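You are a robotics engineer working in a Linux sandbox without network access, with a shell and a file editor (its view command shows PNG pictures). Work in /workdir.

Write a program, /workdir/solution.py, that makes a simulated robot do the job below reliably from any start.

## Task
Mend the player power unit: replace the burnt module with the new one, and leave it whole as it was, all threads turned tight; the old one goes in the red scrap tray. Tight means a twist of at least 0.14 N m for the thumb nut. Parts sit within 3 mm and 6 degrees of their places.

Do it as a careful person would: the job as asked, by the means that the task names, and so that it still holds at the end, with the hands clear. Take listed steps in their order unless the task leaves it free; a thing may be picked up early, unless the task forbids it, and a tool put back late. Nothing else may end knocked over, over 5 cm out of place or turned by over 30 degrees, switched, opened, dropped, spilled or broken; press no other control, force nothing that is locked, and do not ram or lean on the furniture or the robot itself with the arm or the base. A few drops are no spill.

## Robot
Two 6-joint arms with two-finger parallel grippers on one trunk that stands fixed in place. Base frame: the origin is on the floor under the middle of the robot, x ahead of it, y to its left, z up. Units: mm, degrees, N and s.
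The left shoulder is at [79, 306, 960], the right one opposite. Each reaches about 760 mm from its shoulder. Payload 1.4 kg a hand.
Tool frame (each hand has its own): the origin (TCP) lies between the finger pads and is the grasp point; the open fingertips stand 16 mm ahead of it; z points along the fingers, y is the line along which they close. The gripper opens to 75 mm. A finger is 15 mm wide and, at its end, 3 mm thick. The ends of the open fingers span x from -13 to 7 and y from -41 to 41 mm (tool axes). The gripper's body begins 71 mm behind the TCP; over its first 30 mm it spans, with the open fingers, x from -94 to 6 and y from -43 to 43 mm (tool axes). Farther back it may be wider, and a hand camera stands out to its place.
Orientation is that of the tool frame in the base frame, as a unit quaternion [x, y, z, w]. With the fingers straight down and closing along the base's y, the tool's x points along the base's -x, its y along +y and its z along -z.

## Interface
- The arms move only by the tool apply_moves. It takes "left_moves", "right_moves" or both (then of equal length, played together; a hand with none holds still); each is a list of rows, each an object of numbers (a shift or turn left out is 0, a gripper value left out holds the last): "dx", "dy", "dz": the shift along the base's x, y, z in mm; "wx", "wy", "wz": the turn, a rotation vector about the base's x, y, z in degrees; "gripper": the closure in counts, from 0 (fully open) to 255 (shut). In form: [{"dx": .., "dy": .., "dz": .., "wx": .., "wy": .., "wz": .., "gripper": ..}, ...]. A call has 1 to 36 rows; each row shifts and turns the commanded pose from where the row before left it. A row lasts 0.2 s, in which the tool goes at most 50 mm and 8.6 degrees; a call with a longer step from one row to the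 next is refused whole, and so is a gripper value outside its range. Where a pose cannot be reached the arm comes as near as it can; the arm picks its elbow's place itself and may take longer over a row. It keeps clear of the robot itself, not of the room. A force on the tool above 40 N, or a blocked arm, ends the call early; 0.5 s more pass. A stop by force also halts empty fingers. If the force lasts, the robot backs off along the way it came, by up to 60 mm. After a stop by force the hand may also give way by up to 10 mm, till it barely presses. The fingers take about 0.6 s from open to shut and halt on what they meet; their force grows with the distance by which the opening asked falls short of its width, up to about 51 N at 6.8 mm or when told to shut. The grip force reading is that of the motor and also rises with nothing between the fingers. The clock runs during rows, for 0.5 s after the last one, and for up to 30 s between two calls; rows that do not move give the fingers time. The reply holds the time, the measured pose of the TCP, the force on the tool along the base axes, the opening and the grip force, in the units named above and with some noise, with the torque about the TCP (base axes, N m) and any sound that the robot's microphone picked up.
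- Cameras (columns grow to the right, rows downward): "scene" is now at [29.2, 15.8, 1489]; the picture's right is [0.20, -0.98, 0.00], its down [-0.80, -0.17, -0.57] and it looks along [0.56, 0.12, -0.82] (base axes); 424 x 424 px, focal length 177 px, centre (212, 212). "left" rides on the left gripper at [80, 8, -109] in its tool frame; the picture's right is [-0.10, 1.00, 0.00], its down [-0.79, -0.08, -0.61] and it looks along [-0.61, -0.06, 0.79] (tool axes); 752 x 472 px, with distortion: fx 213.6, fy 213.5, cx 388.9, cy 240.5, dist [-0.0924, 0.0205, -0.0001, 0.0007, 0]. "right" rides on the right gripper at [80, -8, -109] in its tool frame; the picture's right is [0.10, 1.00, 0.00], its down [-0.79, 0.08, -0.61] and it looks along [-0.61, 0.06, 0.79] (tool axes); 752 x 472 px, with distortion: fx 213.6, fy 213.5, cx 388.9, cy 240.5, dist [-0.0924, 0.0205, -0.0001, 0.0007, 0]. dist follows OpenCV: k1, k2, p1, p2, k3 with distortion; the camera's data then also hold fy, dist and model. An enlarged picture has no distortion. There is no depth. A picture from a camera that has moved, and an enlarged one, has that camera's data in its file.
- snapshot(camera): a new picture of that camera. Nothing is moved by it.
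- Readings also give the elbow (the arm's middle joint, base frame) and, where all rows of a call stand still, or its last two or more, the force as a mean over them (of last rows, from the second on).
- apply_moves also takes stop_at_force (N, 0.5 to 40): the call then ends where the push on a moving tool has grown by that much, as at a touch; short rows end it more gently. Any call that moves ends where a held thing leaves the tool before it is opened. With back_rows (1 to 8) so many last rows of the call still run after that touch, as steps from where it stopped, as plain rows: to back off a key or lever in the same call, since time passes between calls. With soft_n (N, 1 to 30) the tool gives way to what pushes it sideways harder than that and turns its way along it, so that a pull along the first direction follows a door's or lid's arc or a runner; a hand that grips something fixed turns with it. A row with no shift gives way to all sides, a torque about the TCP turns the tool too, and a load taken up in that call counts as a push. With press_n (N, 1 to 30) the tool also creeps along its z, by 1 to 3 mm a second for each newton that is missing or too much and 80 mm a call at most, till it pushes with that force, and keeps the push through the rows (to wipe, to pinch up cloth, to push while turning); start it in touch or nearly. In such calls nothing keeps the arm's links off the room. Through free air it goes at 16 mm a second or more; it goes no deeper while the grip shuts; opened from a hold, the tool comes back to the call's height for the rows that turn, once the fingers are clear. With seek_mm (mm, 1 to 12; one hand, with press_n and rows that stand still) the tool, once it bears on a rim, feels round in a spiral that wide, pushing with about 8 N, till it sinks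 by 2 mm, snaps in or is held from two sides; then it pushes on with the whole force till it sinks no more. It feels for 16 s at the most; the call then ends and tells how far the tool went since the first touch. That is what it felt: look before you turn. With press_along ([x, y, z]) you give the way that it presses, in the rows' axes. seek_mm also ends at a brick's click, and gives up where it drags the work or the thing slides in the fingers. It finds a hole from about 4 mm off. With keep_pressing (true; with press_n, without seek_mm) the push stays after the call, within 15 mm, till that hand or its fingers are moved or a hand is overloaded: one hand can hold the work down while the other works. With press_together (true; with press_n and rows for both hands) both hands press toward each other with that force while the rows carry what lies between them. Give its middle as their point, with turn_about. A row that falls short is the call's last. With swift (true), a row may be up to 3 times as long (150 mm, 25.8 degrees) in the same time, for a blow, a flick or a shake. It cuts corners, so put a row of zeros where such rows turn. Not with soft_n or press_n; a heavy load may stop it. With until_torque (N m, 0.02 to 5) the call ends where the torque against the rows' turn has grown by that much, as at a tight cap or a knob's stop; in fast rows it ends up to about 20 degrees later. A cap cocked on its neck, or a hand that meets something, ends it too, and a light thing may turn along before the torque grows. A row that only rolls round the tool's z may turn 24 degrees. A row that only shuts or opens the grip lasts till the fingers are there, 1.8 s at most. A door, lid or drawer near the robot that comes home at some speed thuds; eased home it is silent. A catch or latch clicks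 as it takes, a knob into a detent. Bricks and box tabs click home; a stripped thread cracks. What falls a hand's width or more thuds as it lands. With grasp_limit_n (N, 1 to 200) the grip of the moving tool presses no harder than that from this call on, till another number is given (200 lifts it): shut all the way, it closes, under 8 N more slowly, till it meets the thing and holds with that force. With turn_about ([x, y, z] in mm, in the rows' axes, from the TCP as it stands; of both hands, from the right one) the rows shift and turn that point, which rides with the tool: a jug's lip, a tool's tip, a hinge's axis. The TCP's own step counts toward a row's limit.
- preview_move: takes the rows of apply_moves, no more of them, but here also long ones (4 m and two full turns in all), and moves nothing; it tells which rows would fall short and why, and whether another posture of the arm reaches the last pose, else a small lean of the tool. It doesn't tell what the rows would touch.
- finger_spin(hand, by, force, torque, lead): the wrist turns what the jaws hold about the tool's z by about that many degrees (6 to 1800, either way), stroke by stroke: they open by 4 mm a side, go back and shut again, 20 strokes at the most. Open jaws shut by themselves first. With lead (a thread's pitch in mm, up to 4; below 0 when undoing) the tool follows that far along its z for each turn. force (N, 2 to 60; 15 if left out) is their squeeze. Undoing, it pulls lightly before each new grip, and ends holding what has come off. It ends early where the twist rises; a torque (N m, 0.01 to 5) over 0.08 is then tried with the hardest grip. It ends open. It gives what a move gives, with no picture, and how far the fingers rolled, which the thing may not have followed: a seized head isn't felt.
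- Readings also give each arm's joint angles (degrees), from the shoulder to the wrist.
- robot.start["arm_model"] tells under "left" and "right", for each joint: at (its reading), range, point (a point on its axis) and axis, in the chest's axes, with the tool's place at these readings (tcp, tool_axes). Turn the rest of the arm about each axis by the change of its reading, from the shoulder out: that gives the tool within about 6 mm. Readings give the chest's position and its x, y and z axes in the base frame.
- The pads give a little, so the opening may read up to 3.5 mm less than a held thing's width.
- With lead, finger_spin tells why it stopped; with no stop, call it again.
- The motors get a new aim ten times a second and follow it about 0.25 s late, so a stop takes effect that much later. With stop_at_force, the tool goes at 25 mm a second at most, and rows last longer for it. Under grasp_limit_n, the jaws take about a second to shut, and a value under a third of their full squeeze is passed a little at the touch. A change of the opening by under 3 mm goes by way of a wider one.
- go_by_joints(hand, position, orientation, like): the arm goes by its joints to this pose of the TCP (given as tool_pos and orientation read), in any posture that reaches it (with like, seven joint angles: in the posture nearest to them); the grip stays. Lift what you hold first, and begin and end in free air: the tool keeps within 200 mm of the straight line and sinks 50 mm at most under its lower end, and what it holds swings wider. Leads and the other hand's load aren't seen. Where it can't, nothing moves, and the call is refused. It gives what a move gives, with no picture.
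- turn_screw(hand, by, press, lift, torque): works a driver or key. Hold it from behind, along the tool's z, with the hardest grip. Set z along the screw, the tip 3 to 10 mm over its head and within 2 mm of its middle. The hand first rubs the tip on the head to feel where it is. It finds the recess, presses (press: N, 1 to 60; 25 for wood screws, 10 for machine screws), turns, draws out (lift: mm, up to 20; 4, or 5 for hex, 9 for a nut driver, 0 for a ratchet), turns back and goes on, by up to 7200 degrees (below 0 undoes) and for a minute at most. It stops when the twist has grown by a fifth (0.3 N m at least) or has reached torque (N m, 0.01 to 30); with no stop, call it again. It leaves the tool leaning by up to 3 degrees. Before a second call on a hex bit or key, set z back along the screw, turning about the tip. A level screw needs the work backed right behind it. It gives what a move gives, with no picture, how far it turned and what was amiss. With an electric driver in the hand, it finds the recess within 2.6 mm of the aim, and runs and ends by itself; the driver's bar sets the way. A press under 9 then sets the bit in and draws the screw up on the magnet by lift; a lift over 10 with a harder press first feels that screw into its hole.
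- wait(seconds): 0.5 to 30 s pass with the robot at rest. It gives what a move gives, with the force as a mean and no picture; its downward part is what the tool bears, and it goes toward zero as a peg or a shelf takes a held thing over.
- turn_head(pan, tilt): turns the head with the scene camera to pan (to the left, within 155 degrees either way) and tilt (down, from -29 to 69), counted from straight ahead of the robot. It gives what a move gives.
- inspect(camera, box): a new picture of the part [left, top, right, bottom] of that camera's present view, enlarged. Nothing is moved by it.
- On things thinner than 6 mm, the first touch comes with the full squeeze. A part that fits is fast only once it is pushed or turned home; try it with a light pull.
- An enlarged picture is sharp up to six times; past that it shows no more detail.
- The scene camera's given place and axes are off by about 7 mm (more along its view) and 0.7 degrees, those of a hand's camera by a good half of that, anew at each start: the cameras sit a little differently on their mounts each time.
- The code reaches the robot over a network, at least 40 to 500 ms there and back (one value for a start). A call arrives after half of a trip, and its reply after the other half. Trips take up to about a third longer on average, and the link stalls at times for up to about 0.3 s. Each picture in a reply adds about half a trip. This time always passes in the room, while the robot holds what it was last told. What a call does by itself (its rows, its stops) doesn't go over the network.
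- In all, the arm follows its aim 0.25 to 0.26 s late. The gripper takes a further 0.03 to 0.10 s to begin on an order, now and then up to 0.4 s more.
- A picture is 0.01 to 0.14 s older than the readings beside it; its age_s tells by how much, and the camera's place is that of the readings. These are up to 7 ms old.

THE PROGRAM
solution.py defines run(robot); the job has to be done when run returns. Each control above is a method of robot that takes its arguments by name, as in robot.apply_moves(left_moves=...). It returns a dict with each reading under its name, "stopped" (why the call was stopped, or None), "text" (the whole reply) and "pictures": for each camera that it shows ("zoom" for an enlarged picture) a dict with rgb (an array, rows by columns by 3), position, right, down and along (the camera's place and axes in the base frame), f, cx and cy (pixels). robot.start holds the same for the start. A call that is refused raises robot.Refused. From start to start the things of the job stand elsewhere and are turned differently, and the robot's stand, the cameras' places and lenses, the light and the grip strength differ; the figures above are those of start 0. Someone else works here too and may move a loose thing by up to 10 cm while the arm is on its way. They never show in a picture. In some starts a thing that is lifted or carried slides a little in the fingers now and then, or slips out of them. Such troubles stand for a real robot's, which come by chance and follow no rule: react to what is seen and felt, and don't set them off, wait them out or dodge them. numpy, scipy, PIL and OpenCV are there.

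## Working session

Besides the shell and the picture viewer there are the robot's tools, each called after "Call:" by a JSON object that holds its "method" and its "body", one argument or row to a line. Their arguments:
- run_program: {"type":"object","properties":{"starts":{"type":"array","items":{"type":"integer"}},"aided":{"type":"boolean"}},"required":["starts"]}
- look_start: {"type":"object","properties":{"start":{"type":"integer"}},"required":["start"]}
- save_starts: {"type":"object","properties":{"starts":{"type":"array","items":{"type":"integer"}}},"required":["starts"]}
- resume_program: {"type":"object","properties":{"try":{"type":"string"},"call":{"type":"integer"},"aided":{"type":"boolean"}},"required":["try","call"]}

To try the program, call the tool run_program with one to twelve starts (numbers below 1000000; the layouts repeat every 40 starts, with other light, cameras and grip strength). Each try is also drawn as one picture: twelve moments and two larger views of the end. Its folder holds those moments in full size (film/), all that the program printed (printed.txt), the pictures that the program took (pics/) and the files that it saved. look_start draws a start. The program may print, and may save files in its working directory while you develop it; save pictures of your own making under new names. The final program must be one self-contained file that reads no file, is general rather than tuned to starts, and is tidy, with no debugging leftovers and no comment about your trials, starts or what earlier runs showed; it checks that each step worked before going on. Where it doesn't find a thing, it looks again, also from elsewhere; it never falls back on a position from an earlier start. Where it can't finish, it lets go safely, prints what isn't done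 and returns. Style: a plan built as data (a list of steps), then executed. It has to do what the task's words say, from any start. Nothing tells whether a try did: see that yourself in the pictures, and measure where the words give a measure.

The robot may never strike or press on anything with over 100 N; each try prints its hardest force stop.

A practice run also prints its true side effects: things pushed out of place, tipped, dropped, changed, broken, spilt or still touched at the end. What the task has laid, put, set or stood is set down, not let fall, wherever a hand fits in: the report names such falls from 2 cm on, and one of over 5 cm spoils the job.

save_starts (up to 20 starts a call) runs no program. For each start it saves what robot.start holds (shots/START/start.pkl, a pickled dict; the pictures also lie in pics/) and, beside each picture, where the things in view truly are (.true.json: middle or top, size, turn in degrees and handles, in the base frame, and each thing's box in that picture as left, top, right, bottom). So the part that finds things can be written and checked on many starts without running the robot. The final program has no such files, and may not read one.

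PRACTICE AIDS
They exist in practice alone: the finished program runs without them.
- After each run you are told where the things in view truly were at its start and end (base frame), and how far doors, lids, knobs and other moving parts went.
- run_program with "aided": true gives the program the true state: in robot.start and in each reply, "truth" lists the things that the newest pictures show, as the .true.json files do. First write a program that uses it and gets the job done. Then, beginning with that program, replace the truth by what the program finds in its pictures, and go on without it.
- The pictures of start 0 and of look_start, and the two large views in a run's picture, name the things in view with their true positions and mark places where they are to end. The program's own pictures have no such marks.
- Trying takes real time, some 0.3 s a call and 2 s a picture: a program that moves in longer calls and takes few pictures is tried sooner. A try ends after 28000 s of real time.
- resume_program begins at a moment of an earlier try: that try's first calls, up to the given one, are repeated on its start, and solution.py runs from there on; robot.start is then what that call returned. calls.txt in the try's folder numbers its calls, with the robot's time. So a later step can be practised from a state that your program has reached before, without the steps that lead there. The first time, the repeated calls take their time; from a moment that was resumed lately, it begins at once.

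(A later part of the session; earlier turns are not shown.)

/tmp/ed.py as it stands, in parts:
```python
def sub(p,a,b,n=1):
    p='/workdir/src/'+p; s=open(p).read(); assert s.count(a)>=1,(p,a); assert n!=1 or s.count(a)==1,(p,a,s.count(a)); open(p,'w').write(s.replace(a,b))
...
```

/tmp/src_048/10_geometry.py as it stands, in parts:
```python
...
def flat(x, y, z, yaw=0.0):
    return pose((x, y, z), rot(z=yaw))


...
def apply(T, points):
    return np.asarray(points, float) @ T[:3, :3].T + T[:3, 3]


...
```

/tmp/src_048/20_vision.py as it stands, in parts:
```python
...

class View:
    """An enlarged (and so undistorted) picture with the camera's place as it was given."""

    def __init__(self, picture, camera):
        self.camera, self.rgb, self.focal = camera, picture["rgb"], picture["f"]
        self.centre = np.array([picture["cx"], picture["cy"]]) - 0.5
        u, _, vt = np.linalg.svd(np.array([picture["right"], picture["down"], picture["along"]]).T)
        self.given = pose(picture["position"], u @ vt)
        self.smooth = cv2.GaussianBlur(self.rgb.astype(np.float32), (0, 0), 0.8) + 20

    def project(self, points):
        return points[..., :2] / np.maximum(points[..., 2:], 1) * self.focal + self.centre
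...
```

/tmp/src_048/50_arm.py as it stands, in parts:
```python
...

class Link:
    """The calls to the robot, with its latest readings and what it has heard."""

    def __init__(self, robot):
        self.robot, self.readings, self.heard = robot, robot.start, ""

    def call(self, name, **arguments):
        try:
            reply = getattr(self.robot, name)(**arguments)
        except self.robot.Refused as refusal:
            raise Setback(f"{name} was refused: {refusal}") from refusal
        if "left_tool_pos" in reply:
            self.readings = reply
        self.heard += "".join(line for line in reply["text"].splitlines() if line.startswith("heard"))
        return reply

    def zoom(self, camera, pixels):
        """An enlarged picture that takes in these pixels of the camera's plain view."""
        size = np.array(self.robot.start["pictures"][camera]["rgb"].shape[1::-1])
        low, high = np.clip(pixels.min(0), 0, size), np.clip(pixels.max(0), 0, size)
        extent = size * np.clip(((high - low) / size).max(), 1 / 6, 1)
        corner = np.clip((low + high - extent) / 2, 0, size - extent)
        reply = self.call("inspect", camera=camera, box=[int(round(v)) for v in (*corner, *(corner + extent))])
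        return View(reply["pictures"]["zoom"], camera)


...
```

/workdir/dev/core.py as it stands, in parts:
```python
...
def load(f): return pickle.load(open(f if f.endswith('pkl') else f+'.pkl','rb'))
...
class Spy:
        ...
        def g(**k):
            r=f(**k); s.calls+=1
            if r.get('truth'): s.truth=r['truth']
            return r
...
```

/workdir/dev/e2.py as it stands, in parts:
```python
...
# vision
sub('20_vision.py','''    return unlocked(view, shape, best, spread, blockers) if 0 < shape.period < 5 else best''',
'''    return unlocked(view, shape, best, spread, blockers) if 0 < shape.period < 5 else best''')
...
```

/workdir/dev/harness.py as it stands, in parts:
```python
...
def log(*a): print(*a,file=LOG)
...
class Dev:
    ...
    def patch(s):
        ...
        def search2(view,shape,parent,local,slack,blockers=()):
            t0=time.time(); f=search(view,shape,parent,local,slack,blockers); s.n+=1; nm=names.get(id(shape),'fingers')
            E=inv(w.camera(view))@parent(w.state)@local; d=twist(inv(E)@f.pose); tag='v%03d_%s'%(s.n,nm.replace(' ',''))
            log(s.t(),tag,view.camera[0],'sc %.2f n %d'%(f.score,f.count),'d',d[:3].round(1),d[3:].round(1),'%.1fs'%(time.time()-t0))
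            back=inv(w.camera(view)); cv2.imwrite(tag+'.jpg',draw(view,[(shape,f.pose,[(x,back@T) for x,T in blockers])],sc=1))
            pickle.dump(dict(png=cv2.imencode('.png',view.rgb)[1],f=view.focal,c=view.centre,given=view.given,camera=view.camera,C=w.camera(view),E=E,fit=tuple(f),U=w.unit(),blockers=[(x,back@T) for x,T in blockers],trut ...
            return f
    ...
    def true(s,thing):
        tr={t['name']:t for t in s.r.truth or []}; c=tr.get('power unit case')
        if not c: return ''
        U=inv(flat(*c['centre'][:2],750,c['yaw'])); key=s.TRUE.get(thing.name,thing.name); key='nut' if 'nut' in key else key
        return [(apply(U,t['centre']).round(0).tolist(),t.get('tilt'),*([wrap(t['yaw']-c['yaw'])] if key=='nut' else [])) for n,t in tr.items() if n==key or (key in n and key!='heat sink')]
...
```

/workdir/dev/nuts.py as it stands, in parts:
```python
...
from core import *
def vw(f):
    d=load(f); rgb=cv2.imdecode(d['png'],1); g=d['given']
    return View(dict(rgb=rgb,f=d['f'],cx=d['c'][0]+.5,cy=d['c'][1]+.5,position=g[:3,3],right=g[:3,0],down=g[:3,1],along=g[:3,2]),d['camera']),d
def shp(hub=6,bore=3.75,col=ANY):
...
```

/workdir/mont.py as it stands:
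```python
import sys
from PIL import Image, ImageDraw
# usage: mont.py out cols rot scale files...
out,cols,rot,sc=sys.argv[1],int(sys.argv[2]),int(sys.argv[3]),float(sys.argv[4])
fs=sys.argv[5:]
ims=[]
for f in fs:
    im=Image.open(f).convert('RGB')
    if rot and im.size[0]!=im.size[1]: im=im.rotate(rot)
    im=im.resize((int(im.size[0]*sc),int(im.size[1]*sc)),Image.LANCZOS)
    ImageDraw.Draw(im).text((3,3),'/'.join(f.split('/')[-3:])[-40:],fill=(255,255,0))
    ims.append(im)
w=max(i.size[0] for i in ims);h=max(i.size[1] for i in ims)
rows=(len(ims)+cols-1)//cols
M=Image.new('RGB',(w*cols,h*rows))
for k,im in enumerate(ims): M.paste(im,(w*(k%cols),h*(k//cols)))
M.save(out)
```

```bash
cd /workdir; cat > dev/cast.py <<'E'
import sys; sys.path.insert(0,'/workdir/dev')
from core import *
import json
def proj(p,pts):
    R=np.array([p['right'],p['down'],p['along']]); q=(pts-np.array(p['position']))@R.T
    x=q[:,:2]/q[:,2:]
    if 'dist' in p and p['dist'] is not None:
        k1,k2=p['dist'][:2]; r=(x**2).sum(1,keepdims=True); x=x*(1+k1*r+k2*r*r)
    return x*p['f']+[p['cx'],p['cy']],q[:,2]
def chroma(px):
    l=np.log(px+20.); return np.median(l[:,0]-l[:,1]),np.median(l[:,2]-l[:,1]),np.median(px[:,1]+20.)
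if __name__=='__main__':
  rows=[]
  for d in sorted(glob.glob('shots/*'),key=lambda s:int(s[6:])):
    st=load(d+'/start.pkl'); tr=json.load(open(d+'/pics/000_scene.true.json'))['things']; c=[t for t in tr if t['name']=='vented cover'][0]
    T=flat(*c['centre'][:2],802,c['yaw']); pts=apply(T,np.array([(x,y,0) for x in range(-70,71,5) for y in range(-36,37,6)],float))
    out=[d[6:].rjust(4)]
    for cam in('scene','left','right'):
        p=st['pictures'][cam]; im=p['rgb']; uv,z=proj(p,pts); ok=(z>0)&(uv>0).all(1)&(uv<np.array(im.shape[1::-1])-1).all(1)
        if ok.mean()>.8:
            px=im[uv[ok,1].astype(int),uv[ok,0].astype(int)].astype(float); px=px[px[:,1]>np.median(px[:,1])]; a=chroma(px)
        else: a=(np.nan,)*3
        allp=cv2.GaussianBlur(im,(0,0),1.5).reshape(-1,3).astype(float); l=np.log(allp+20); neutral=(np.abs(l[:,0]-l[:,1])<.2)&(np.abs(l[:,2]-l[:,1])<.2)&(allp.max(1)<250)
        b=chroma(allp[neutral&(allp[:,1]>np.percentile(allp[neutral,1],90))])
        out.append('%s cov %5.2f %5.2f %3.0f  wht %5.2f %5.2f %3.0f |'%(cam[0],*a,*b))
    print(*out)
E
python3 dev/cast.py
```

```text
   0 s cov -0.06  0.03 176  wht -0.02  0.00 244 | l cov -0.02 -0.03 147  wht -0.00 -0.05 200 | r cov -0.04  0.03 167  wht -0.00 -0.05 217 |
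   1 s cov -0.02 -0.03 181  wht  0.00 -0.04 241 | l cov  0.00 -0.04 150  wht -0.00 -0.07 203 | r cov -0.05 -0.01 194  wht -0.02 -0.06 209 |
   2 s cov -0.01 -0.03 166  wht  0.01 -0.02 242 | l cov -0.02 -0.05 166  wht  0.00 -0.08 216 | r cov  0.01 -0.05 202  wht  0.03 -0.13 243 |
   3 s cov -0.01 -0.04 158  wht  0.02 -0.03 241 | l cov  0.00 -0.04 152  wht  0.02 -0.07 203 | r cov -0.01 -0.05 141  wht  0.00 -0.06 198 |
   4 s cov -0.04  0.03 160  wht  0.00  0.03 238 | l cov -0.03 -0.04 147  wht  0.00 -0.07 187 | r cov -0.02  0.02  91  wht -0.04 -0.06 226 |
   5 s cov -0.02 -0.03 173  wht  0.01 -0.04 228 | l cov  0.01 -0.05 144  wht  0.03 -0.08 169 | r cov -0.06 -0.00 165  wht -0.01 -0.07 211 |
   6 s cov -0.04  0.01 178  wht -0.02 -0.00 239 | l cov -0.03  0.01 152  wht -0.03 -0.04 192 | r cov  0.01  0.03 124  wht -0.00 -0.02 219 |
   7 s cov -0.04  0.01 144  wht -0.01  0.01 238 | l cov -0.04  0.00 141  wht -0.01 -0.03 187 | r cov -0.05  0.01 138  wht -0.01 -0.06 209 |
   8 s cov -0.02 -0.03 181  wht -0.00 -0.05 245 | l cov -0.02 -0.05 137  wht  0.01 -0.08 187 | r cov -0.05 -0.01 143  wht -0.02 -0.05 187 |
   9 s cov -0.03 -0.03 170  wht  0.00 -0.04 242 | l cov -0.04 -0.05 164  wht -0.03 -0.08 186 | r cov  0.00 -0.02  90  wht -0.02 -0.08 200 |
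  10 s cov -0.00 -0.07 173  wht  0.02 -0.07 244 | l cov -0.01 -0.05 171  wht  0.01 -0.06 217 | r cov -0.01 -0.06 146  wht  0.02 -0.11 194 |
  11 s cov  0.02 -0.04 177  wht  0.03 -0.06 230 | l cov  0.03 -0.08 174  wht  0.04 -0.11 211 | r cov  0.01 -0.05 165  wht  0.04 -0.09 222 |
  12 s cov -0.06 -0.01 174  wht -0.03 -0.02 251 | l cov -0.02 -0.05 108  wht -0.01 -0.08 146 | r cov -0.03 -0.03  66  wht -0.03 -0.06 201 |
  13 s cov -0.02 -0.01 170  wht  0.02 -0.02 222 | l cov -0.06 -0.02 120  wht -0.04 -0.04 171 | r cov -0.03  0.02  69  wht -0.06 -0.02 177 |
  14 s cov -0.09  0.04 186  wht -0.07  0.01 230 | l cov -0.04 -0.03 150  wht -0.02 -0.03 198 | r cov -0.02 -0.03 170  wht  0.02 -0.07 211 |
  15 s cov -0.01  0.00 224  wht  0.02 -0.02 234 | l cov -0.03  0.01 170  wht -0.01 -0.03 202 | r cov  0.02 -0.01 240  wht  0.05 -0.08 220 |
  16 s cov -0.05  0.02 163  wht -0.03  0.01 242 | l cov -0.04  0.02 196  wht -0.03 -0.02 225 | r cov -0.01  0.07 105  wht -0.03 -0.02 253 |
  17 s cov -0.06 -0.01 172  wht -0.03 -0.01 246 | l cov -0.06 -0.02 139  wht -0.03 -0.04 209 | r cov -0.08 -0.03 190  wht -0.05 -0.06 194 |
  18 s cov -0.06 -0.01 182  wht -0.03 -0.01 251 | l cov -0.06  0.00 131  wht -0.04 -0.02 183 | r cov -0.04  0.00  81  wht -0.02 -0.05 144 |
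  19 s cov  0.00 -0.03 189  wht  0.02 -0.05 236 | l cov  0.00 -0.05 137  wht -0.01 -0.08 146 | r cov  0.02 -0.06 119  wht  0.03 -0.13 237 |
  20 s cov -0.03 -0.00 206  wht  0.00 -0.02 242 | l cov -0.08  0.03 180  wht -0.07 -0.00 210 | r cov  0.03  0.00  92  wht  0.01 -0.06 213 |
  21 s cov  0.00 -0.08 200  wht  0.03 -0.08 243 | l cov -0.02 -0.07 190  wht -0.01 -0.10 212 | r cov -0.01 -0.06 150  wht  0.01 -0.13 226 |
  22 s cov -0.06 -0.01 146  wht -0.03 -0.00 232 | l cov -0.07  0.01 132  wht -0.04 -0.02 163 | r cov -0.07  0.00 167  wht -0.04 -0.07 207 |
  23 s cov -0.04 -0.05 175  wht -0.01 -0.05 245 | l cov  0.01 -0.09 195  wht  0.01 -0.12 213 | r cov -0.01 -0.04 163  wht  0.02 -0.12 226 |
  24 s cov -0.01 -0.07 151  wht  0.01 -0.06 231 | l cov -0.06 -0.01 148  wht -0.04 -0.03 184 | r cov  0.03 -0.08 110  wht  0.05 -0.13 188 |
  25 s cov -0.07 -0.04 175  wht -0.04 -0.04 253 | l cov -0.02 -0.08 130  wht -0.01 -0.10 196 | r cov -0.01 -0.06 156  wht  0.03 -0.11 198 |
  26 s cov -0.01 -0.06 152  wht  0.01 -0.05 235 | l cov -0.03 -0.06 140  wht  0.00 -0.09 191 | r cov -0.01 -0.07 156  wht  0.01 -0.13 192 |
  27 s cov -0.00 -0.07 216  wht  0.02 -0.09 243 | l cov  0.06 -0.11 189  wht  0.07 -0.14 208 | r cov -0.01 -0.06 215  wht  0.01 -0.10 236 |
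  28 s cov  0.00 -0.04 195  wht  0.04 -0.06 228 | l cov  0.01 -0.04 166  wht  0.02 -0.08 178 | r cov -0.01 -0.02 222  wht  0.03 -0.07 201 |
  29 s cov  0.01 -0.05 189  wht  0.03 -0.08 234 | l cov  0.04 -0.06 198  wht  0.05 -0.09 217 | r cov -0.01 -0.03 204  wht  0.03 -0.10 244 |
  30 s cov -0.05 -0.03 192  wht -0.03 -0.04 245 | l cov -0.01 -0.06 158  wht  0.01 -0.09 193 | r cov -0.01 -0.07 167  wht  0.02 -0.13 229 |
  31 s cov -0.07  0.02 170  wht -0.05  0.01 245 | l cov -0.08  0.02 162  wht -0.06  0.00 213 | r cov -0.10  0.04 201  wht -0.06 -0.01 232 |
  32 s cov -0.06 -0.02 176  wht -0.02 -0.03 252 | l cov -0.07 -0.02 186  wht -0.07 -0.06 208 | r cov -0.03 -0.02 179  wht  0.02 -0.06 207 |
  33 s cov  0.01 -0.06 163  wht  0.04 -0.06 234 | l cov -0.02 -0.06 180  wht -0.03 -0.09 191 | r cov  0.06 -0.05 104  wht  0.00 -0.11 187 |
  34 s cov -0.01 -0.07 141  wht  0.01 -0.06 244 | l cov -0.05 -0.03 149  wht -0.04 -0.04 181 | r cov -0.01 -0.08 146  wht  0.02 -0.12 198 |
  35 s cov -0.04 -0.01 204  wht  0.00 -0.04 224 | l cov -0.02 -0.02 156  wht  0.00 -0.06 192 | r cov -0.04 -0.01 191  wht  0.02 -0.07 193 |
  36 s cov -0.05 -0.01 181  wht -0.02 -0.01 251 | l cov -0.06  0.00 182  wht -0.03 -0.03 220 | r cov -0.07  0.00  79  wht -0.05 -0.05 230 |
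  37 s cov -0.04 -0.04 165  wht  0.00 -0.05 229 | l cov  0.02 -0.10 160  wht  0.04 -0.13 206 | r cov  0.01 -0.05  84  wht  0.03 -0.10 205 |
  38 s cov -0.06 -0.02 193  wht -0.04 -0.03 242 | l cov -0.03  0.01 186  wht -0.01 -0.03 211 | r cov -0.05  0.00 179  wht -0.01 -0.07 206 |
  39 s cov -0.06  0.01 182  wht -0.03  0.00 240 | l cov -0.04  0.01 194  wht -0.04 -0.02 207 | r cov -0.07  0.03 209  wht -0.04 -0.03 232 |
2000 s cov -0.08  0.02 208  wht -0.04  0.00 237 | l cov -0.07  0.01 185  wht -0.05 -0.03 207 | r cov -0.08  0.01 191  wht -0.05 -0.04 207 |
2001 s cov -0.07  0.03 144  wht -0.03  0.03 228 | l cov -0.08  0.01 136  wht -0.07 -0.02 197 | r cov -0.09  0.04 154  wht -0.05 -0.02 199 |
2002 s cov  0.00 -0.05 149  wht  0.02 -0.05 250 | l cov  0.03 -0.06 139  wht  0.03 -0.09 198 | r cov  0.03 -0.06 192  wht  0.06 -0.09 219 |
2003 s cov -0.04 -0.04 144  wht -0.01 -0.03 222 | l cov -0.01 -0.08 134  wht  0.02 -0.10 197 | r cov -0.06 -0.04 146  wht -0.02 -0.08 190 |
2004 s cov -0.02 -0.04 172  wht  0.02 -0.06 218 | l cov -0.06 -0.02 175  wht -0.05 -0.05 184 | r cov -0.01  0.00  79  wht -0.03 -0.09 199 |
2005 s cov -0.06 -0.01 185  wht -0.01 -0.02 245 | l cov -0.05 -0.02 171  wht -0.03 -0.05 207 | r cov -0.09  0.01 223  wht -0.05 -0.06 240 |
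2006 s cov -0.03 -0.09 161  wht  0.00 -0.11 226 | l cov -0.06 -0.03 176  wht -0.05 -0.06 197 | r cov -0.01 -0.03  65  wht -0.01 -0.08 169 |
2007 s cov -0.07  0.00 167  wht -0.04  0.00 244 | l cov  0.01 -0.06 166  wht  0.01 -0.09 207 | r cov -0.04 -0.04 154  wht -0.01 -0.10 191 |
2008 s cov -0.01 -0.02 192  wht  0.02 -0.03 237 | l cov -0.04  0.00 164  wht -0.02 -0.02 204 | r cov  0.04 -0.02  97  wht  0.02 -0.07 197 |
2009 s cov -0.01  0.00 154  wht  0.02 -0.02 228 | l cov -0.05  0.01 195  wht -0.06 -0.02 195 | r cov  0.02  0.01 114  wht -0.03 -0.02 193 |
2010 s cov -0.02 -0.06 179  wht  0.00 -0.07 243 | l cov -0.04 -0.05 154  wht -0.03 -0.07 176 | r cov  0.04 -0.10 168  wht  0.06 -0.13 184 |
2011 s cov -0.01 -0.07 178  wht  0.02 -0.07 244 | l cov -0.01 -0.06 151  wht -0.00 -0.08 189 | r cov  0.01 -0.06 168  wht  0.02 -0.08 193 |
2012 s cov -0.06  0.02 167  wht -0.04  0.01 240 | l cov  0.01 -0.01 150  wht  0.03 -0.05 165 | r cov -0.06  0.04 173  wht -0.01 -0.03 192 |
2013 s cov  0.01 -0.02 164  wht  0.02 -0.02 244 | l cov  0.03 -0.07 155  wht  0.03 -0.09 196 | r cov  0.09 -0.04  96  wht  0.05 -0.11 196 |
2014 s cov -0.04 -0.01 178  wht  0.00 -0.02 229 | l cov -0.01 -0.04 162  wht  0.02 -0.05 202 | r cov -0.06 -0.02 194  wht -0.02 -0.10 194 |
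2015 s cov -0.04  0.02 226  wht -0.01 -0.01 238 | l cov -0.02 -0.02 170  wht  0.00 -0.06 191 | r cov -0.02 -0.01 191  wht  0.04 -0.10 213 |
2016 s cov -0.02 -0.04 159  wht  0.00 -0.04 247 | l cov  0.02 -0.07 145  wht  0.04 -0.09 197 | r cov -0.02 -0.04 151  wht  0.00 -0.08 220 |
2017 s cov -0.07  0.04 151  wht -0.04  0.03 225 | l cov -0.08  0.03 178  wht -0.07  0.00 216 | r cov -0.02 -0.01 134  wht  0.02 -0.05 194 |
2018 s cov -0.03 -0.01 186  wht  0.01 -0.02 237 | l cov -0.01 -0.03 157  wht  0.02 -0.06 193 | r cov -0.03 -0.02 130  wht -0.01 -0.10 224 |
2019 s cov -0.04 -0.04 196  wht  0.00 -0.07 243 | l cov -0.08 -0.05 167  wht -0.06 -0.08 192 | r cov -0.06 -0.03 116  wht -0.02 -0.08 178 |
2020 s cov -0.03  0.03 186  wht -0.00  0.02 242 | l cov -0.03  0.01 207  wht -0.03 -0.03 218 | r cov -0.01  0.02  88  wht -0.02 -0.04 241 |
2021 s cov -0.03  0.01 184  wht  0.00  0.00 247 | l cov -0.02 -0.01 206  wht -0.01 -0.04 223 | r cov -0.05  0.02 168  wht -0.02 -0.05 246 |
2022 s cov -0.02 -0.01 172  wht  0.00 -0.01 234 | l cov -0.08  0.02 122  wht -0.07 -0.01 177 | r cov -0.09  0.03 146  wht -0.06 -0.02 168 |
2023 s cov -0.03 -0.03 211  wht -0.00 -0.03 245 | l cov -0.08 -0.03 163  wht -0.06 -0.06 194 | r cov -0.03 -0.04 187  wht  0.00 -0.11 222 |
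2024 s cov  0.04 -0.07 156  wht  0.07 -0.08 222 | l cov -0.05 -0.03 128  wht -0.03 -0.05 189 | r cov -0.06 -0.02 128  wht -0.03 -0.08 199 |
2025 s cov -0.03 -0.02 164  wht  0.00 -0.02 239 | l cov -0.10  0.00 159  wht -0.09 -0.02 201 | r cov -0.06 -0.01 183  wht -0.02 -0.05 213 |
2026 s cov -0.22  0.09 191  wht -0.18  0.03 247 | l cov -0.04 -0.02 192  wht -0.03 -0.05 195 | r cov -0.04 -0.03 195  wht -0.03 -0.07 216 |
2027 s cov -0.05  0.03 250  wht -0.01  0.01 242 | l cov -0.03  0.02 183  wht -0.02 -0.02 198 | r cov -0.05  0.02 203  wht -0.00 -0.03 209 |
2028 s cov -0.09  0.01 190  wht -0.04 -0.02 235 | l cov -0.06 -0.03 172  wht -0.04 -0.07 200 | r cov -0.09  0.00 200  wht -0.02 -0.07 206 |
2029 s cov -0.02 -0.03 199  wht  0.01 -0.04 253 | l cov -0.01 -0.01 166  wht  0.00 -0.05 199 | r cov -0.04 -0.01 132  wht -0.01 -0.08 170 |
2030 s cov -0.06  0.02 164  wht -0.03  0.01 236 | l cov -0.02 -0.01 177  wht  0.01 -0.04 231 | r cov -0.04 -0.01 181  wht -0.00 -0.05 235 |
2031 s cov -0.04 -0.02 165  wht -0.02 -0.02 240 | l cov -0.03 -0.01 142  wht -0.01 -0.03 205 | r cov -0.08  0.01 192  wht -0.04 -0.02 204 |
2032 s cov -0.02 -0.03 190  wht  0.02 -0.04 237 | l cov -0.01 -0.03 160  wht  0.00 -0.07 181 | r cov -0.01 -0.03 192  wht  0.03 -0.08 203 |
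2033 s cov -0.02 -0.01 186  wht  0.00 -0.02 246 | l cov -0.02  0.00 158  wht  0.00 -0.03 186 | r cov  0.06 -0.01 107  wht  0.03 -0.08 226 |
2034 s cov -0.03 -0.03 132  wht  0.00 -0.02 241 | l cov -0.01 -0.03 148  wht  0.01 -0.05 188 | r cov  0.02 -0.03 114  wht  0.02 -0.07 197 |
2035 s cov -0.01 -0.03 203  wht  0.01 -0.06 250 | l cov  0.00 -0.06 154  wht  0.02 -0.10 175 | r cov -0.04 -0.02 188  wht  0.00 -0.06 196 |
2036 s cov -0.05 -0.04 199  wht -0.03 -0.06 251 | l cov -0.03 -0.05 209  wht -0.01 -0.08 234 | r cov  0.01 -0.08 155  wht  0.02 -0.11 238 |
2037 s cov -0.04  0.01 207  wht  0.00 -0.02 236 | l cov -0.05  0.00 186  wht -0.04 -0.03 217 | r cov -0.01 -0.05  80  wht -0.00 -0.11 232 |
2038 s cov  0.03 -0.09 175  wht  0.05 -0.09 244 | l cov -0.03 -0.05 226  wht -0.03 -0.08 207 | r cov  0.00 -0.08 206  wht  0.03 -0.11 215 |
2039 s cov -0.03 -0.04 199  wht -0.01 -0.04 231 | l cov -0.06 -0.01 196  wht -0.05 -0.04 216 | r cov -0.03 -0.05 194  wht -0.01 -0.08 201 |
```

```bash
cd /workdir; cat > dev/cast2.py <<'E'
import sys; sys.path.insert(0,'/workdir/dev')
from core import *
def white(rgb):
    pixels=cv2.GaussianBlur(rgb,(0,0),1.5).reshape(-1,3).astype(float); pixels=pixels[(pixels.max(1)<250)&(pixels.min(1)>30)]
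    tints=np.log(pixels/pixels[:,1:2]); tint=np.zeros(3)
    for width in (0.45,0.2,0.12):
        near=np.abs(tints-tint).max(1)<width; level=pixels[:,1]
        tint=np.median(tints[near&(level>np.percentile(level[near],90))],0)
    return tint
seen={}
for f in sorted(glob.glob('runs/*/start.pkl'))+glob.glob('shots/*/start.pkl'):
    n=int(f.split('/')[1].split('start')[-1]); seen[n]=f
R={c:[] for c in('scene','left','right')}
for n,f in sorted(seen.items()):
    st=load(f)
    if st['t']>0: continue
    for c in R:
        im=st['pictures'][c]['rgb']; g=cv2.cvtColor(im,cv2.COLOR_RGB2GRAY).astype(np.float32)
        R[c].append((n,*white(im)[[0,2]],g.mean(),np.median(np.abs(g-cv2.GaussianBlur(g,(0,0),1.))),np.percentile(np.abs(cv2.Laplacian(cv2.GaussianBlur(g,(0,0),.8),cv2.CV_32F)),99)))
for c,r in R.items():
    r=np.array(r); m=np.median(r[:,1:],0); s=1.48*np.median(np.abs(r[:,1:]-m),0); print(c,len(r),m.round(3),s.round(3),r[:,1:].min(0).round(2),r[:,1:].max(0).round(2))
    for x in r:
        if (np.abs(x[1:]-m)>3*s).any(): print('   ',x.round(2))
E
python3 dev/cast2.py; python3 mont.py v.png 3 0 1 shots/2026/pics/000_scene.png runs/048_start54/pics/000_scene.png shots/2024/pics/000_scene.png 2>&1 | tail -2; ls runs/048_start54/pics | head -5
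```

```text
scene 111 [  0.    -0.03 104.05   0.87  48.47] [0.03 0.03 7.04 0.07 8.77] [-0.24 -0.13 87.28  0.74 35.06] [  0.08   0.08 129.39   1.05  66.33]
    [ 54.    -0.1    0.06 101.02   0.84  41.44]
    [ 76.     0.02  -0.13 127.13   0.98  60.21]
    [2026.     -0.24    0.08  105.84    0.83   44.16]
    [2036.     -0.03   -0.07  129.39    0.94   63.08]
left 111 [-0.01 -0.06 82.96  0.68 25.84] [0.04 0.04 9.63 0.04 5.21] [-0.1  -0.16 56.92  0.57 13.77] [  0.07   0.01 114.26   0.82  42.85]
    [2036.     -0.02   -0.09  114.26    0.76   29.83]
    [2038.     -0.03   -0.09  108.69    0.82   42.85]
right 111 [-0.   -0.08 86.51  0.69 31.07] [0.04 0.04 9.76 0.05 6.6 ] [-0.1  -0.21 57.56  0.59 18.78] [  0.09  -0.   119.12   0.85  50.07]
    [  2.     0.03  -0.14 119.12   0.81  32.14]
    [ 30.     0.02  -0.14 102.45   0.85  40.37]
000_left.json
000_left.png
000_right.json
000_right.png
000_scene.json
```

View /workdir/v.png

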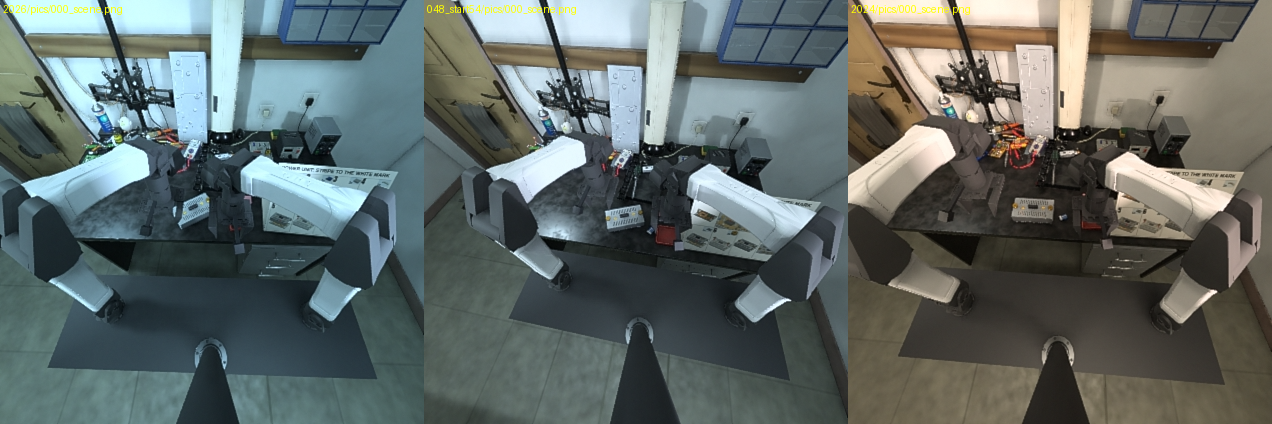

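```bash
cd /workdir; cat > /tmp/e.py <<'E'
import sys; sys.path.insert(0,'/workdir/dev')
from ed import *
sub('20_vision.py','''class View:
    """An enlarged (and so undistorted) picture with the camera's place as it was given."""

    def __init__(self, picture, camera):''','''def white_balance(rgb, white):
    """Gains that give the brightest of a picture's pale parts this tint, as the logarithm of each colour over green."""
    pixels = cv2.GaussianBlur(rgb, (0, 0), 1.5).reshape(-1, 3).astype(float)
    pixels = pixels[(pixels.max(1) < 250) & (pixels.min(1) > 30)]
    tints, level, tint = np.log(pixels / pixels[:, 1:2]), pixels[:, 1], np.zeros(3)
    for width in (0.45, 0.2, 0.12):
        pale = np.abs(tints - tint).max(1) < width
        tint = np.median(tints[pale & (level >= np.percentile(level[pale], 90))], 0)
    return np.exp(white - tint)


class View:
    """An enlarged (and so undistorted) picture with the camera's place as it was given."""

    def __init__(self, picture, camera, gains=1.0):''')
sub('20_vision.py','cv2.GaussianBlur(self.rgb.astype(np.float32), (0, 0), 0.8) + 20','cv2.GaussianBlur(np.float32(self.rgb * gains), (0, 0), 0.8) + 20')
sub('50_arm.py','''class Link:
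''','''WHITES = {"scene": (0, 0, -0.03), "left": (-0.01, 0, -0.06), "right": (0, 0, -0.075)}   # as the paints take them


class Link:
''')
sub('50_arm.py','''robot, robot.start, ""
''','''robot, robot.start, ""
        self.gains = {camera: white_balance(robot.start["pictures"][camera]["rgb"], white) for camera, white in WHITES.items()}
''')
sub('50_arm.py','View(reply["pictures"]["zoom"], camera)','View(reply["pictures"]["zoom"], camera, self.gains[camera])')
E
python3 /tmp/e.py
sed -i "s/pickle.dump(dict(png=cv2.imencode/pickle.dump(dict(gains=job.link.gains[view.camera],png=cv2.imencode/" dev/harness.py
sed -i "s/along=g\[:3,2\]),d\['camera'\]),d/along=g[:3,2]),d['camera'],d.get('gains',old_gains(f,d))),d/" dev/nuts.py
python3 - <<'E'
s=open('/workdir/dev/nuts.py').read()
s=s.replace("def vw(f):","""import functools
@functools.lru_cache(None)
def _g(run,cam): return white_balance(load(run+'/start.pkl')['pictures'][cam]['rgb'],WHITES[cam])
def old_gains(f,d): return 1.0 if os.environ.get('NOWB') else _g(os.path.dirname(f),d['camera'])
def vw(f):""")
open('/workdir/dev/nuts.py','w').write(s)
E
python3 dev/findset.py '048_start54/v00[1-6]_find*.pkl'
grep -n -E "=====|!!!!!|DROPPED" runs/048_start48/log.txt | head -40
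```

```text
048_start54/v001     cover       s ok    6.7s worth 0.97 [401. 131. 777.] tilt 0 next []
048_start54/v002     cover       s FALSE 7.6s worth 0.70 [407. 116. 777.] tilt 0 next [(0.41, 397, 143), (0.32, 377, -197)]
048_start54/v003     cover       s ok    13.3s worth 0.69 [401. 131. 777.] tilt 0 next [(0.31, 369, -196)]
048_start54/v004     cover       s ok    9.4s worth 0.94 [404. 132. 777.] tilt 0 next []
048_start54/v005     cover       s ok    10.5s worth 0.95 [404. 132. 777.] tilt 0 next []
048_start54/v006     cover       s ok    11.6s worth 0.74 [404. 131. 777.] tilt 0 next [(0.33, 592, -402), (0.31, 370, -193)]
Counter({'ok': 5, 'FALSE': 1})
1:===== 0 ('survey',)   0.0 #0 05:39:38 cpu 1
12:===== 1 ('draw_near',)  20.6 #10 05:40:49 cpu 18
27:===== 2 ('unscrew', 'left nut')  48.5 #24 05:41:34 cpu 20
101:===== 3 ('unscrew', 'right nut') 182.0 #88 05:45:42 cpu 32
173:===== 4 ('take_off', 'cover') 321.8 #150 05:49:23 cpu 49
191:===== 5 ('take_off', 'clamp') 355.1 #167 05:50:24 cpu 59
223:===== 6 ('take_off', 'heat sink') 414.5 #198 05:52:25 cpu 75
244:===== 7 ('scrap', 'burnt module') 451.6 #218 05:53:44 cpu 89
278:===== 8 ('fit', 'new module') 518.2 #251 05:56:16 cpu 116
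331:!!!!! fit new module: the left arm stopped in row 12 (left hand): the held thing left the tool; the commanded pose is now the measured one
376:!!!!! fit new module: the new module is not to be found
416:!!!!! fit new module: no clear way for the right arm
456:!!!!! fit new module: no clear way for the right arm
493:!!!!! fit new module: no clear way for the right arm
535:!!!!! fit new module: the new module is not to be found
581:!!!!! fit new module: the new module is not to be found
623:!!!!! fit new module: the new module is not to be found
660:!!!!! fit new module: no clear way for the right arm
700:!!!!! fit new module: no clear way for the right arm
745:!!!!! fit new module: the new module is not to be found
790:!!!!! fit new module: the new module is not to be found
```

```bash
cd /workdir; sed -n 278,416p runs/048_start48/log.txt | cut -c1-230
```

```text
===== 8 ('fit', 'new module') 518.2 #251 05:56:16 cpu 116
526.6 #252 l travel<go_over U [117.5 101.8  98.8] F [-2.9, 1.3, -0.5] op 49.6   
526.6 #253 v083_pad l sc 1.00 n 108 d [  2.8   1.1 -11.6] [ 0.6 -0.7  0. ] 9.0s
526.6 #254 v084_find_newmodule l ['0.87 [590.  71. 756.] y90 t0'] 7.7s
537.3 #255 l travel<go_over U [117.9  93.   93.2] F [-2.2, 0.7, 0.0] op 49.6   
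537.3 #256 v085_tray l sc 0.98 n 128 d [ 1.4 -4.8  2.6] [-1.1 -0.7  0.4] 6.2s
537.3 #257 v086_pad l sc 1.00 n 108 d [-2.6  0.9 -3.4] [-0.   0.   0.2] 8.3s
537.3 #258 v087_find_newmodule l ['0.88 [590.  69. 756.] y-93 t0'] 9.0s
537.3 #259 v088_newmodule l sc 0.79 n 131 d [-1.6 -4.4  4.3] [ 1.1 -1.8 -0.1] 2.0s
537.3 #259 v089_newmodule l sc 0.66 n 131 d [1.3 3.8 3.7] [-2.   0.8 -0.2] 4.0s
      off new module on_seat [159.48 162.77 -10.18] tilt 2.1 [([139.0, 150.0, 7.0], 0)]
556.1 #260 l travel<stand_back U [-183.7 -219.8  226.1] F [0.0, 0.1, -1.2] op 49.6   
561.9 #261 l travel<close_in U [138.  155.9  50.9] F [-1.3, -0.4, 0.4] op 46.0   
561.9 #262 v090_newmodule l sc 0.96 n 131 d [ 0.1 -3.5  1.5] [ 1.3  1.7 -0.1] 6.8s
561.9 #262 v091_newmodule l sc 0.78 n 131 d [-0.1  3.1  1.2] [-1.8 -1.9 -0. ] 6.7s
570.3 #263 l settle<close_in U [137.5 151.4  26. ] F [0.3, 0.8, 0.2] op 46.0   
571.2 #264 l settle<close_in U [140.1 152.7  28.6] F [3.3, -1.3, -0.6] op 46.0   
571.2 #265 v092_newmodule l sc 0.95 n 130 d [ 1.6 -0.5  0.2] [-0.4  0.8  0.6] 5.1s
571.2 #265 v093_newmodule l sc 0.78 n 130 d [-1.7 -0.2 -0.2] [-0.2 -0.7  0.4] 8.4s
578.2 #266 l settle<close_in U [142.7 154.5  22.4] F [-1.0, 0.7, 0.0] op 46.0   
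579.1 #267 l settle<close_in U [141.9 154.   19.9] F [0.0, -0.4, -0.7] op 46.0   
580.0 #268 l settle<close_in U [142.4 153.6  19.8] F [2.9, -0.2, -0.1] op 46.0   
581.0 #269 l settle<close_in U [141.3 149.8  13.6] F [2.5, -2.1, -0.1] op 46.0   
582.5 #270 l grip<shut_on U [139.3 150.7  13.9] F [-1.8, 0.2, 0.2] op 31.1   
583.6 #271 l shift<pick U [140.1 148.4  25. ] F [0.9, 0.0, -0.3] op 31.1   
583.6 #272 v094_newmodule l sc 0.94 n 83 d [-0.1  0.4 -0.2] [-1.  -0.4 -0.3] 1.6s
583.6 #272 v095_newmodule l sc 0.79 n 90 d [-0.  -0.7 -0.4] [ 1.1 -0.1  0.2] 2.0s
583.6 #273 v096_newmodule l sc 0.94 n 83 d [0.  0.3 0. ] [ 0.1 -0.1 -0.1] 0.6s
583.6 #273 v097_newmodule l sc 0.77 n 94 d [-0.2 -0.1  0.1] [ 0.3 -0.4  0.4] 0.6s
601.4 #274 l travel<set_down U [-151.3  -52.7   34.5] F [-0.3, 0.1, 0.9] op 31.1   
601.4 #275 v098_newmodule l sc 0.72 n 82 d [ 0.   0.3 -0.4] [ 0.3 -0.1 -0.3] 1.3s
601.4 #275 v099_newmodule l sc 0.61 n 94 d [-0.3  0.7  0. ] [ 0.6 -0.4  0.4] 1.3s
604.0 #276 l set_down<lay_down U [-153.9  -53.9   14.4] F [-1.5, -0.8, -0.3] op 31.1   
605.1 #277 l sink<set_down U [-152.7  -53.6   13.5] F [-1.8, -0.1, 4.4] op 31.1   
606.4 #278 l push<set_down U [-152.5  -53.6   14.1] F [-0.2, 0.3, 1.1] op 31.1 lead -1.0  
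607.3 #279 l grip<let_go U [-152.9  -52.9   14.3] F [-0.2, 1.5, 0.8] op 46.3 lead -1.6  
608.8 #280 l shift<let_go U [-152.5  -51.1   51. ] F [0.2, -0.1, -0.9] op 46.3   
608.8 #281 v100_newmodule l sc 1.00 n 108 d [-0.1 -3.6  4.1] [ 1.   0.9 -0.4] 8.4s
608.8 #281 v101_newmodule l sc 0.77 n 108 d [0.  3.  3.4] [-1.6 -1.1 -0.2] 10.5s
619.9 #282 l travel<close_in U [-154.   -50.7   45.9] F [0.3, -0.6, 0.1] op 34.1   
619.9 #283 v102_newmodule l sc 1.00 n 108 d [-2.6  1.5  0.5] [0.5 0.6 0.3] 2.2s
619.9 #283 v103_newmodule l sc 0.84 n 108 d [ 2.9 -1.5  0.8] [-0.4 -1.   0.3] 2.3s
625.3 #284 l settle<close_in U [-153.4  -51.2   24.9] F [-0.2, 0.9, -0.4] op 34.1   
625.3 #285 v104_newmodule l sc 1.00 n 107 d [-0.2 -0.2 -0.3] [0.4 0.6 0. ] 3.7s
625.3 #285 v105_newmodule l sc 0.90 n 107 d [ 0.3  0.2 -0.2] [-0.2 -0.6  0. ] 4.7s
629.7 #286 l settle<close_in U [-154.9  -51.9   12.2] F [0.3, 0.3, -0.4] op 34.1   
630.8 #287 l grip<shut_on U [-154.8  -52.    11.9] F [0.3, 0.6, 1.7] op 18.9   
631.9 #288 l shift<pick U [-154.4  -52.7   26.9] F [0.2, 1.0, 0.3] op 18.9   
631.9 #289 v106_newmodule l sc 1.00 n 74 d [ 0.2  0.1 -0.7] [ 0.   0.2 -0.5] 0.2s
631.9 #289 v107_newmodule l sc 0.82 n 67 d [ 0.1 -0.1 -0.5] [ 0.1 -0.6 -0.4] 0.3s
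631.9 #290 v108_newmodule l sc 1.00 n 74 d [ 0.1  0.  -0.1] [ 0.1 -0.   0. ] 0.3s
631.9 #290 v109_newmodule l sc 0.82 n 67 d [ 0.1 -0.   0.1] [ 0.1 -0.3  0.1] 1.5s
638.7 #291 l travel<offer U [-22.7 -18.6  73.2] F [0.2, 0.1, 0.2] op 13.5  stopped in row 12 (left hand): the held thing left the tool; the commanded pose is now the measured one ['heard: thud']
!!!!! fit new module: the left arm stopped in row 12 (left hand): the held thing left the tool; the commanded pose is now the measured one
640.0 #292 l withdraw<recover U [-23.6 -20.8 109.6] F [-0.5, -0.1, -0.9] op 13.5   
643.9 #293 l travel<go_over U [-22.7 -42.5 100. ] F [1.3, -1.4, -0.2] op 50.2   
643.9 #294 v110_tray l sc 0.99 n 127 d [-0.9  2.1 -3.5] [-0.7 -1.3 -0.7] 7.4s
643.9 #295 v111_find_newmodule l [] 0.2s
652.1 #296 l travel<stand_back U [-184.2 -222.1  224.3] F [0.5, -0.4, 0.7] op 50.2   
652.1 #300 v112_find_newmodule s ['0.44 [702. 614. 760.] y-134 t90'] 7.8s
652.1 #300 v113_find_newmodule s ['0.50 [ 639. -132.  868.] y180 t162'] 14.7s
665.6 #301 l travel<go_over U [-23.9 -13.1 140.3] F [1.2, 0.1, 0.9] op 50.2   
665.6 #302 v114_tray l sc 1.00 n 129 d [-0.4  0.2 -0.5] [-0.2 -0.5 -0.6] 4.5s
665.6 #303 v115_find_newmodule l [] 0.2s
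672.2 #304 l travel<go_over U [-35.7  82.5  98.6] F [0.9, 0.2, -0.1] op 50.2   
672.2 #305 v116_pad l sc 0.96 n 108 d [-1.1  1.1 -6.9] [ 0.3 -0.1  0.2] 3.2s
672.2 #306 v117_find_newmodule l [] 0.3s
678.2 #307 l travel<go_over U [126.4  -1.1 138.5] F [-0.2, 0.4, -0.4] op 50.2   
678.2 #308 v118_tray l sc 1.00 n 111 d [-4.5 -1.4  4.4] [-0.7  1.1  0.7] 7.3s
678.2 #309 v119_find_newmodule l [] 0.2s
685.7 #310 l travel<go_over U [-174.1  -26.6   99.2] F [-0.6, 0.2, 0.7] op 50.2   
685.7 #311 v120_find_newmodule l [] 0.5s
689.3 #312 l travel<go_over U [108.3  98.7 100.3] F [-3.2, 1.0, -1.2] op 50.2   
689.3 #313 v121_pad l sc 0.98 n 108 d [ 2.7  4.2 -6.1] [ 0.2  1.  -0.2] 3.5s
689.3 #314 v122_find_newmodule l [] 0.1s
696.1 #315 l travel<go_over U [-180.3   70.5   99.3] F [-0.6, 0.1, -0.6] op 50.2   
696.1 #316 v123_find_newmodule l [] 0.1s
699.8 #317 l travel<stand_back U [-184.6 -219.6  224.2] F [1.8, 0.3, 0.1] op 50.2   
704.3 #318 r travel<go_over U [273.7  10.2 100.2] F [-2.3, -2.1, -0.3] op 50.2   
704.3 #319 v124_tray r sc 0.99 n 132 d [ 4.9  5.7 -1.5] [ 1.7 -0.5  1. ] 7.4s
704.3 #320 v125_pad r sc 1.00 n 51 d [ 9.  10.5 -4.8] [ 3.2 -0.1  1. ] 5.8s
704.3 #321 v126_find_newmodule r [] 0.2s
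716.2 #322 r travel<stand_back U [ 597.8 -179.7  222.7] F [0.8, 0.0, -0.4] op 50.2   
725.4 #323 l travel<go_over U [-322.7  -43.1  100.2] F [1.1, 1.5, 0.2] op 50.2   
725.4 #324 v127_find_newmodule l [] 0.1s
729.1 #325 l travel<stand_back U [-185.3 -223.   222.5] F [1.4, 1.0, 0.7] op 50.2   
736.0 #326 r travel<go_over U [260.6 139.8 102.9] F [-0.3, -0.5, 0.6] op 50.2   
736.0 #327 v128_pad r sc 1.00 n 108 d [-1.1  1.6 -0.1] [ 2.1  0.6 -0.8] 5.2s
736.0 #328 v129_find_newmodule r [] 0.3s
745.6 #329 r travel<stand_back U [ 597.8 -181.6  221.2] F [-0.7, 0.3, -1.1] op 50.2   
752.0 #330 l travel<go_over U [-322.2   56.8   99.5] F [1.5, 1.1, 0.4] op 50.2   
752.0 #331 v130_find_newmodule l [] 0.1s
755.8 #332 l travel<stand_back U [-184.4 -219.3  222.9] F [-0.1, -0.5, 0.2] op 50.2   
769.7 #333 l travel<go_over U [261.2 107.1 211.8] F [2.0, -1.7, 1.3] op 50.2   
769.7 #334 v131_pad l sc 0.98 n 108 d [-9.1  1.5  4.1] [ 0.9  2.4 -0. ] 4.8s
769.7 #335 v132_find_newmodule l [] 1.6s
779.4 #336 l travel<go_over U [-365.2  139.9  143.9] F [2.7, 0.8, 0.6] op 50.2   
779.4 #337 v133_find_newmodule l [] 7.5s
!!!!! fit new module: the new module is not to be found
786.5 #338 l travel<go_over U [-22.6 -43.8  97.9] F [-0.1, 0.2, 0.8] op 50.2   
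786.5 #339 v134_find_newmodule l [] 0.2s
790.4 #340 l travel<stand_back U [-183.3 -221.   224. ] F [0.5, 1.1, 0.7] op 50.2   
790.4 #344 v135_find_newmodule s ['0.69 [705. 622. 758.] y49 t94'] 3.8s
790.4 #344 v136_find_newmodule s ['0.47 [ 638. -133.  865.] y180 t18'] 7.1s
801.7 #345 l travel<go_over U [-24.3 -14.1 140.1] F [0.2, 0.9, -0.3] op 50.2   
801.7 #346 v137_find_newmodule l [] 0.4s
804.5 #347 l travel<go_over U [-36.7  80.6 134.2] F [0.4, 0.7, 0.3] op 50.2   
804.5 #348 v138_find_newmodule l [] 0.1s
807.8 #349 l travel<go_over U [126.1   0.6 103.1] F [1.5, -1.3, 0.6] op 50.2   
807.8 #350 v139_tray l sc 1.00 n 106 d [ 0.6 -1.   1.4] [ 0.1 -1.  -2. ] 3.4s
807.8 #351 v140_pad l sc 0.93 n 41 d [-3.2  9.1 -0.5] [-0.2  0.3 -0.3] 1.7s
807.8 #352 v141_find_newmodule l [] 0.1s
815.9 #353 l travel<go_over U [-175.1  -32.5   96.4] F [-1.3, -0.8, -0.4] op 50.2   
815.9 #354 v142_find_newmodule l [] 0.1s
819.5 #355 l travel<go_over U [105.5  75.8 101.9] F [-2.5, -0.1, 0.2] op 50.2   
819.5 #356 v143_pad l sc 1.00 n 67 d [-3.2  5.8 -4.1] [-0.9 -1.   0.1] 3.2s
819.5 #357 v144_find_newmodule l [] 0.1s
825.3 #358 l travel<go_over U [-180.7   64.2   96.1] F [2.8, -0.1, 0.5] op 50.2   
825.3 #359 v145_find_newmodule l [] 0.2s
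829.5 #360 l travel<stand_back U [-183.4 -221.2  226.6] F [0.8, 0.8, 0.4] op 50.2   
833.8 #361 r travel<go_over U [271.8  16.4 101.8] F [0.3, -0.1, 0.6] op 50.2   
833.8 #362 v146_tray r sc 0.99 n 132 d [ 1.8 -7.1  0.1] [-0.8  0.5  1.1] 2.4s
833.8 #363 v147_pad r sc 1.00 n 77 d [ 3.3 -2.5 -1.4] [1.3 0.5 0. ] 1.3s
833.8 #364 v148_find_newmodule r [] 0.1s
842.5 #365 r travel<stand_back U [ 596.2 -181.   220.4] F [0.3, 0.7, 1.6] op 50.2   
848.8 #366 l travel<go_over U [-324.6  -44.2  100.5] F [-0.2, 0.0, 0.2] op 50.2   
848.8 #367 v149_find_newmodule l [] 0.1s
852.4 #368 l travel<stand_back U [-183.4 -221.7  222.2] F [0.7, -0.4, 0.6] op 50.2   
857.4 #369 r travel<go_over U [264.3 141.3 104.2] F [0.4, 1.1, 0.5] op 50.2   
857.4 #370 v150_pad r sc 0.99 n 108 d [-0.5  1.9  0.1] [ 1.7  0.4 -0.7] 2.0s
857.4 #371 v151_find_newmodule r [] 0.2s
865.7 #372 r travel<stand_back U [ 595.1 -182.2  219.5] F [-0.5, 0.5, -0.3] op 50.2   
870.5 #373 l travel<go_over U [-323.8   57.8  100.8] F [-0.5, 0.2, 0.8] op 50.2   
870.5 #374 v152_find_newmodule l [] 2.0s
876.2 #375 l travel<stand_back U [-185.2 -219.8  222.6] F [0.9, -0.9, -0.3] op 50.2   
884.6 #376 l travel<go_over U [-354.5  119.1  148.2] F [-3.1, -0.8, -1.0] op 50.2   
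884.6 #377 v153_find_newmodule l [] 2.0s
890.0 #378 l travel<stand_back U [-186.  -219.9  220.9] F [1.0, -0.3, -0.3] op 50.2   
!!!!! fit new module: no clear way for the right arm
```

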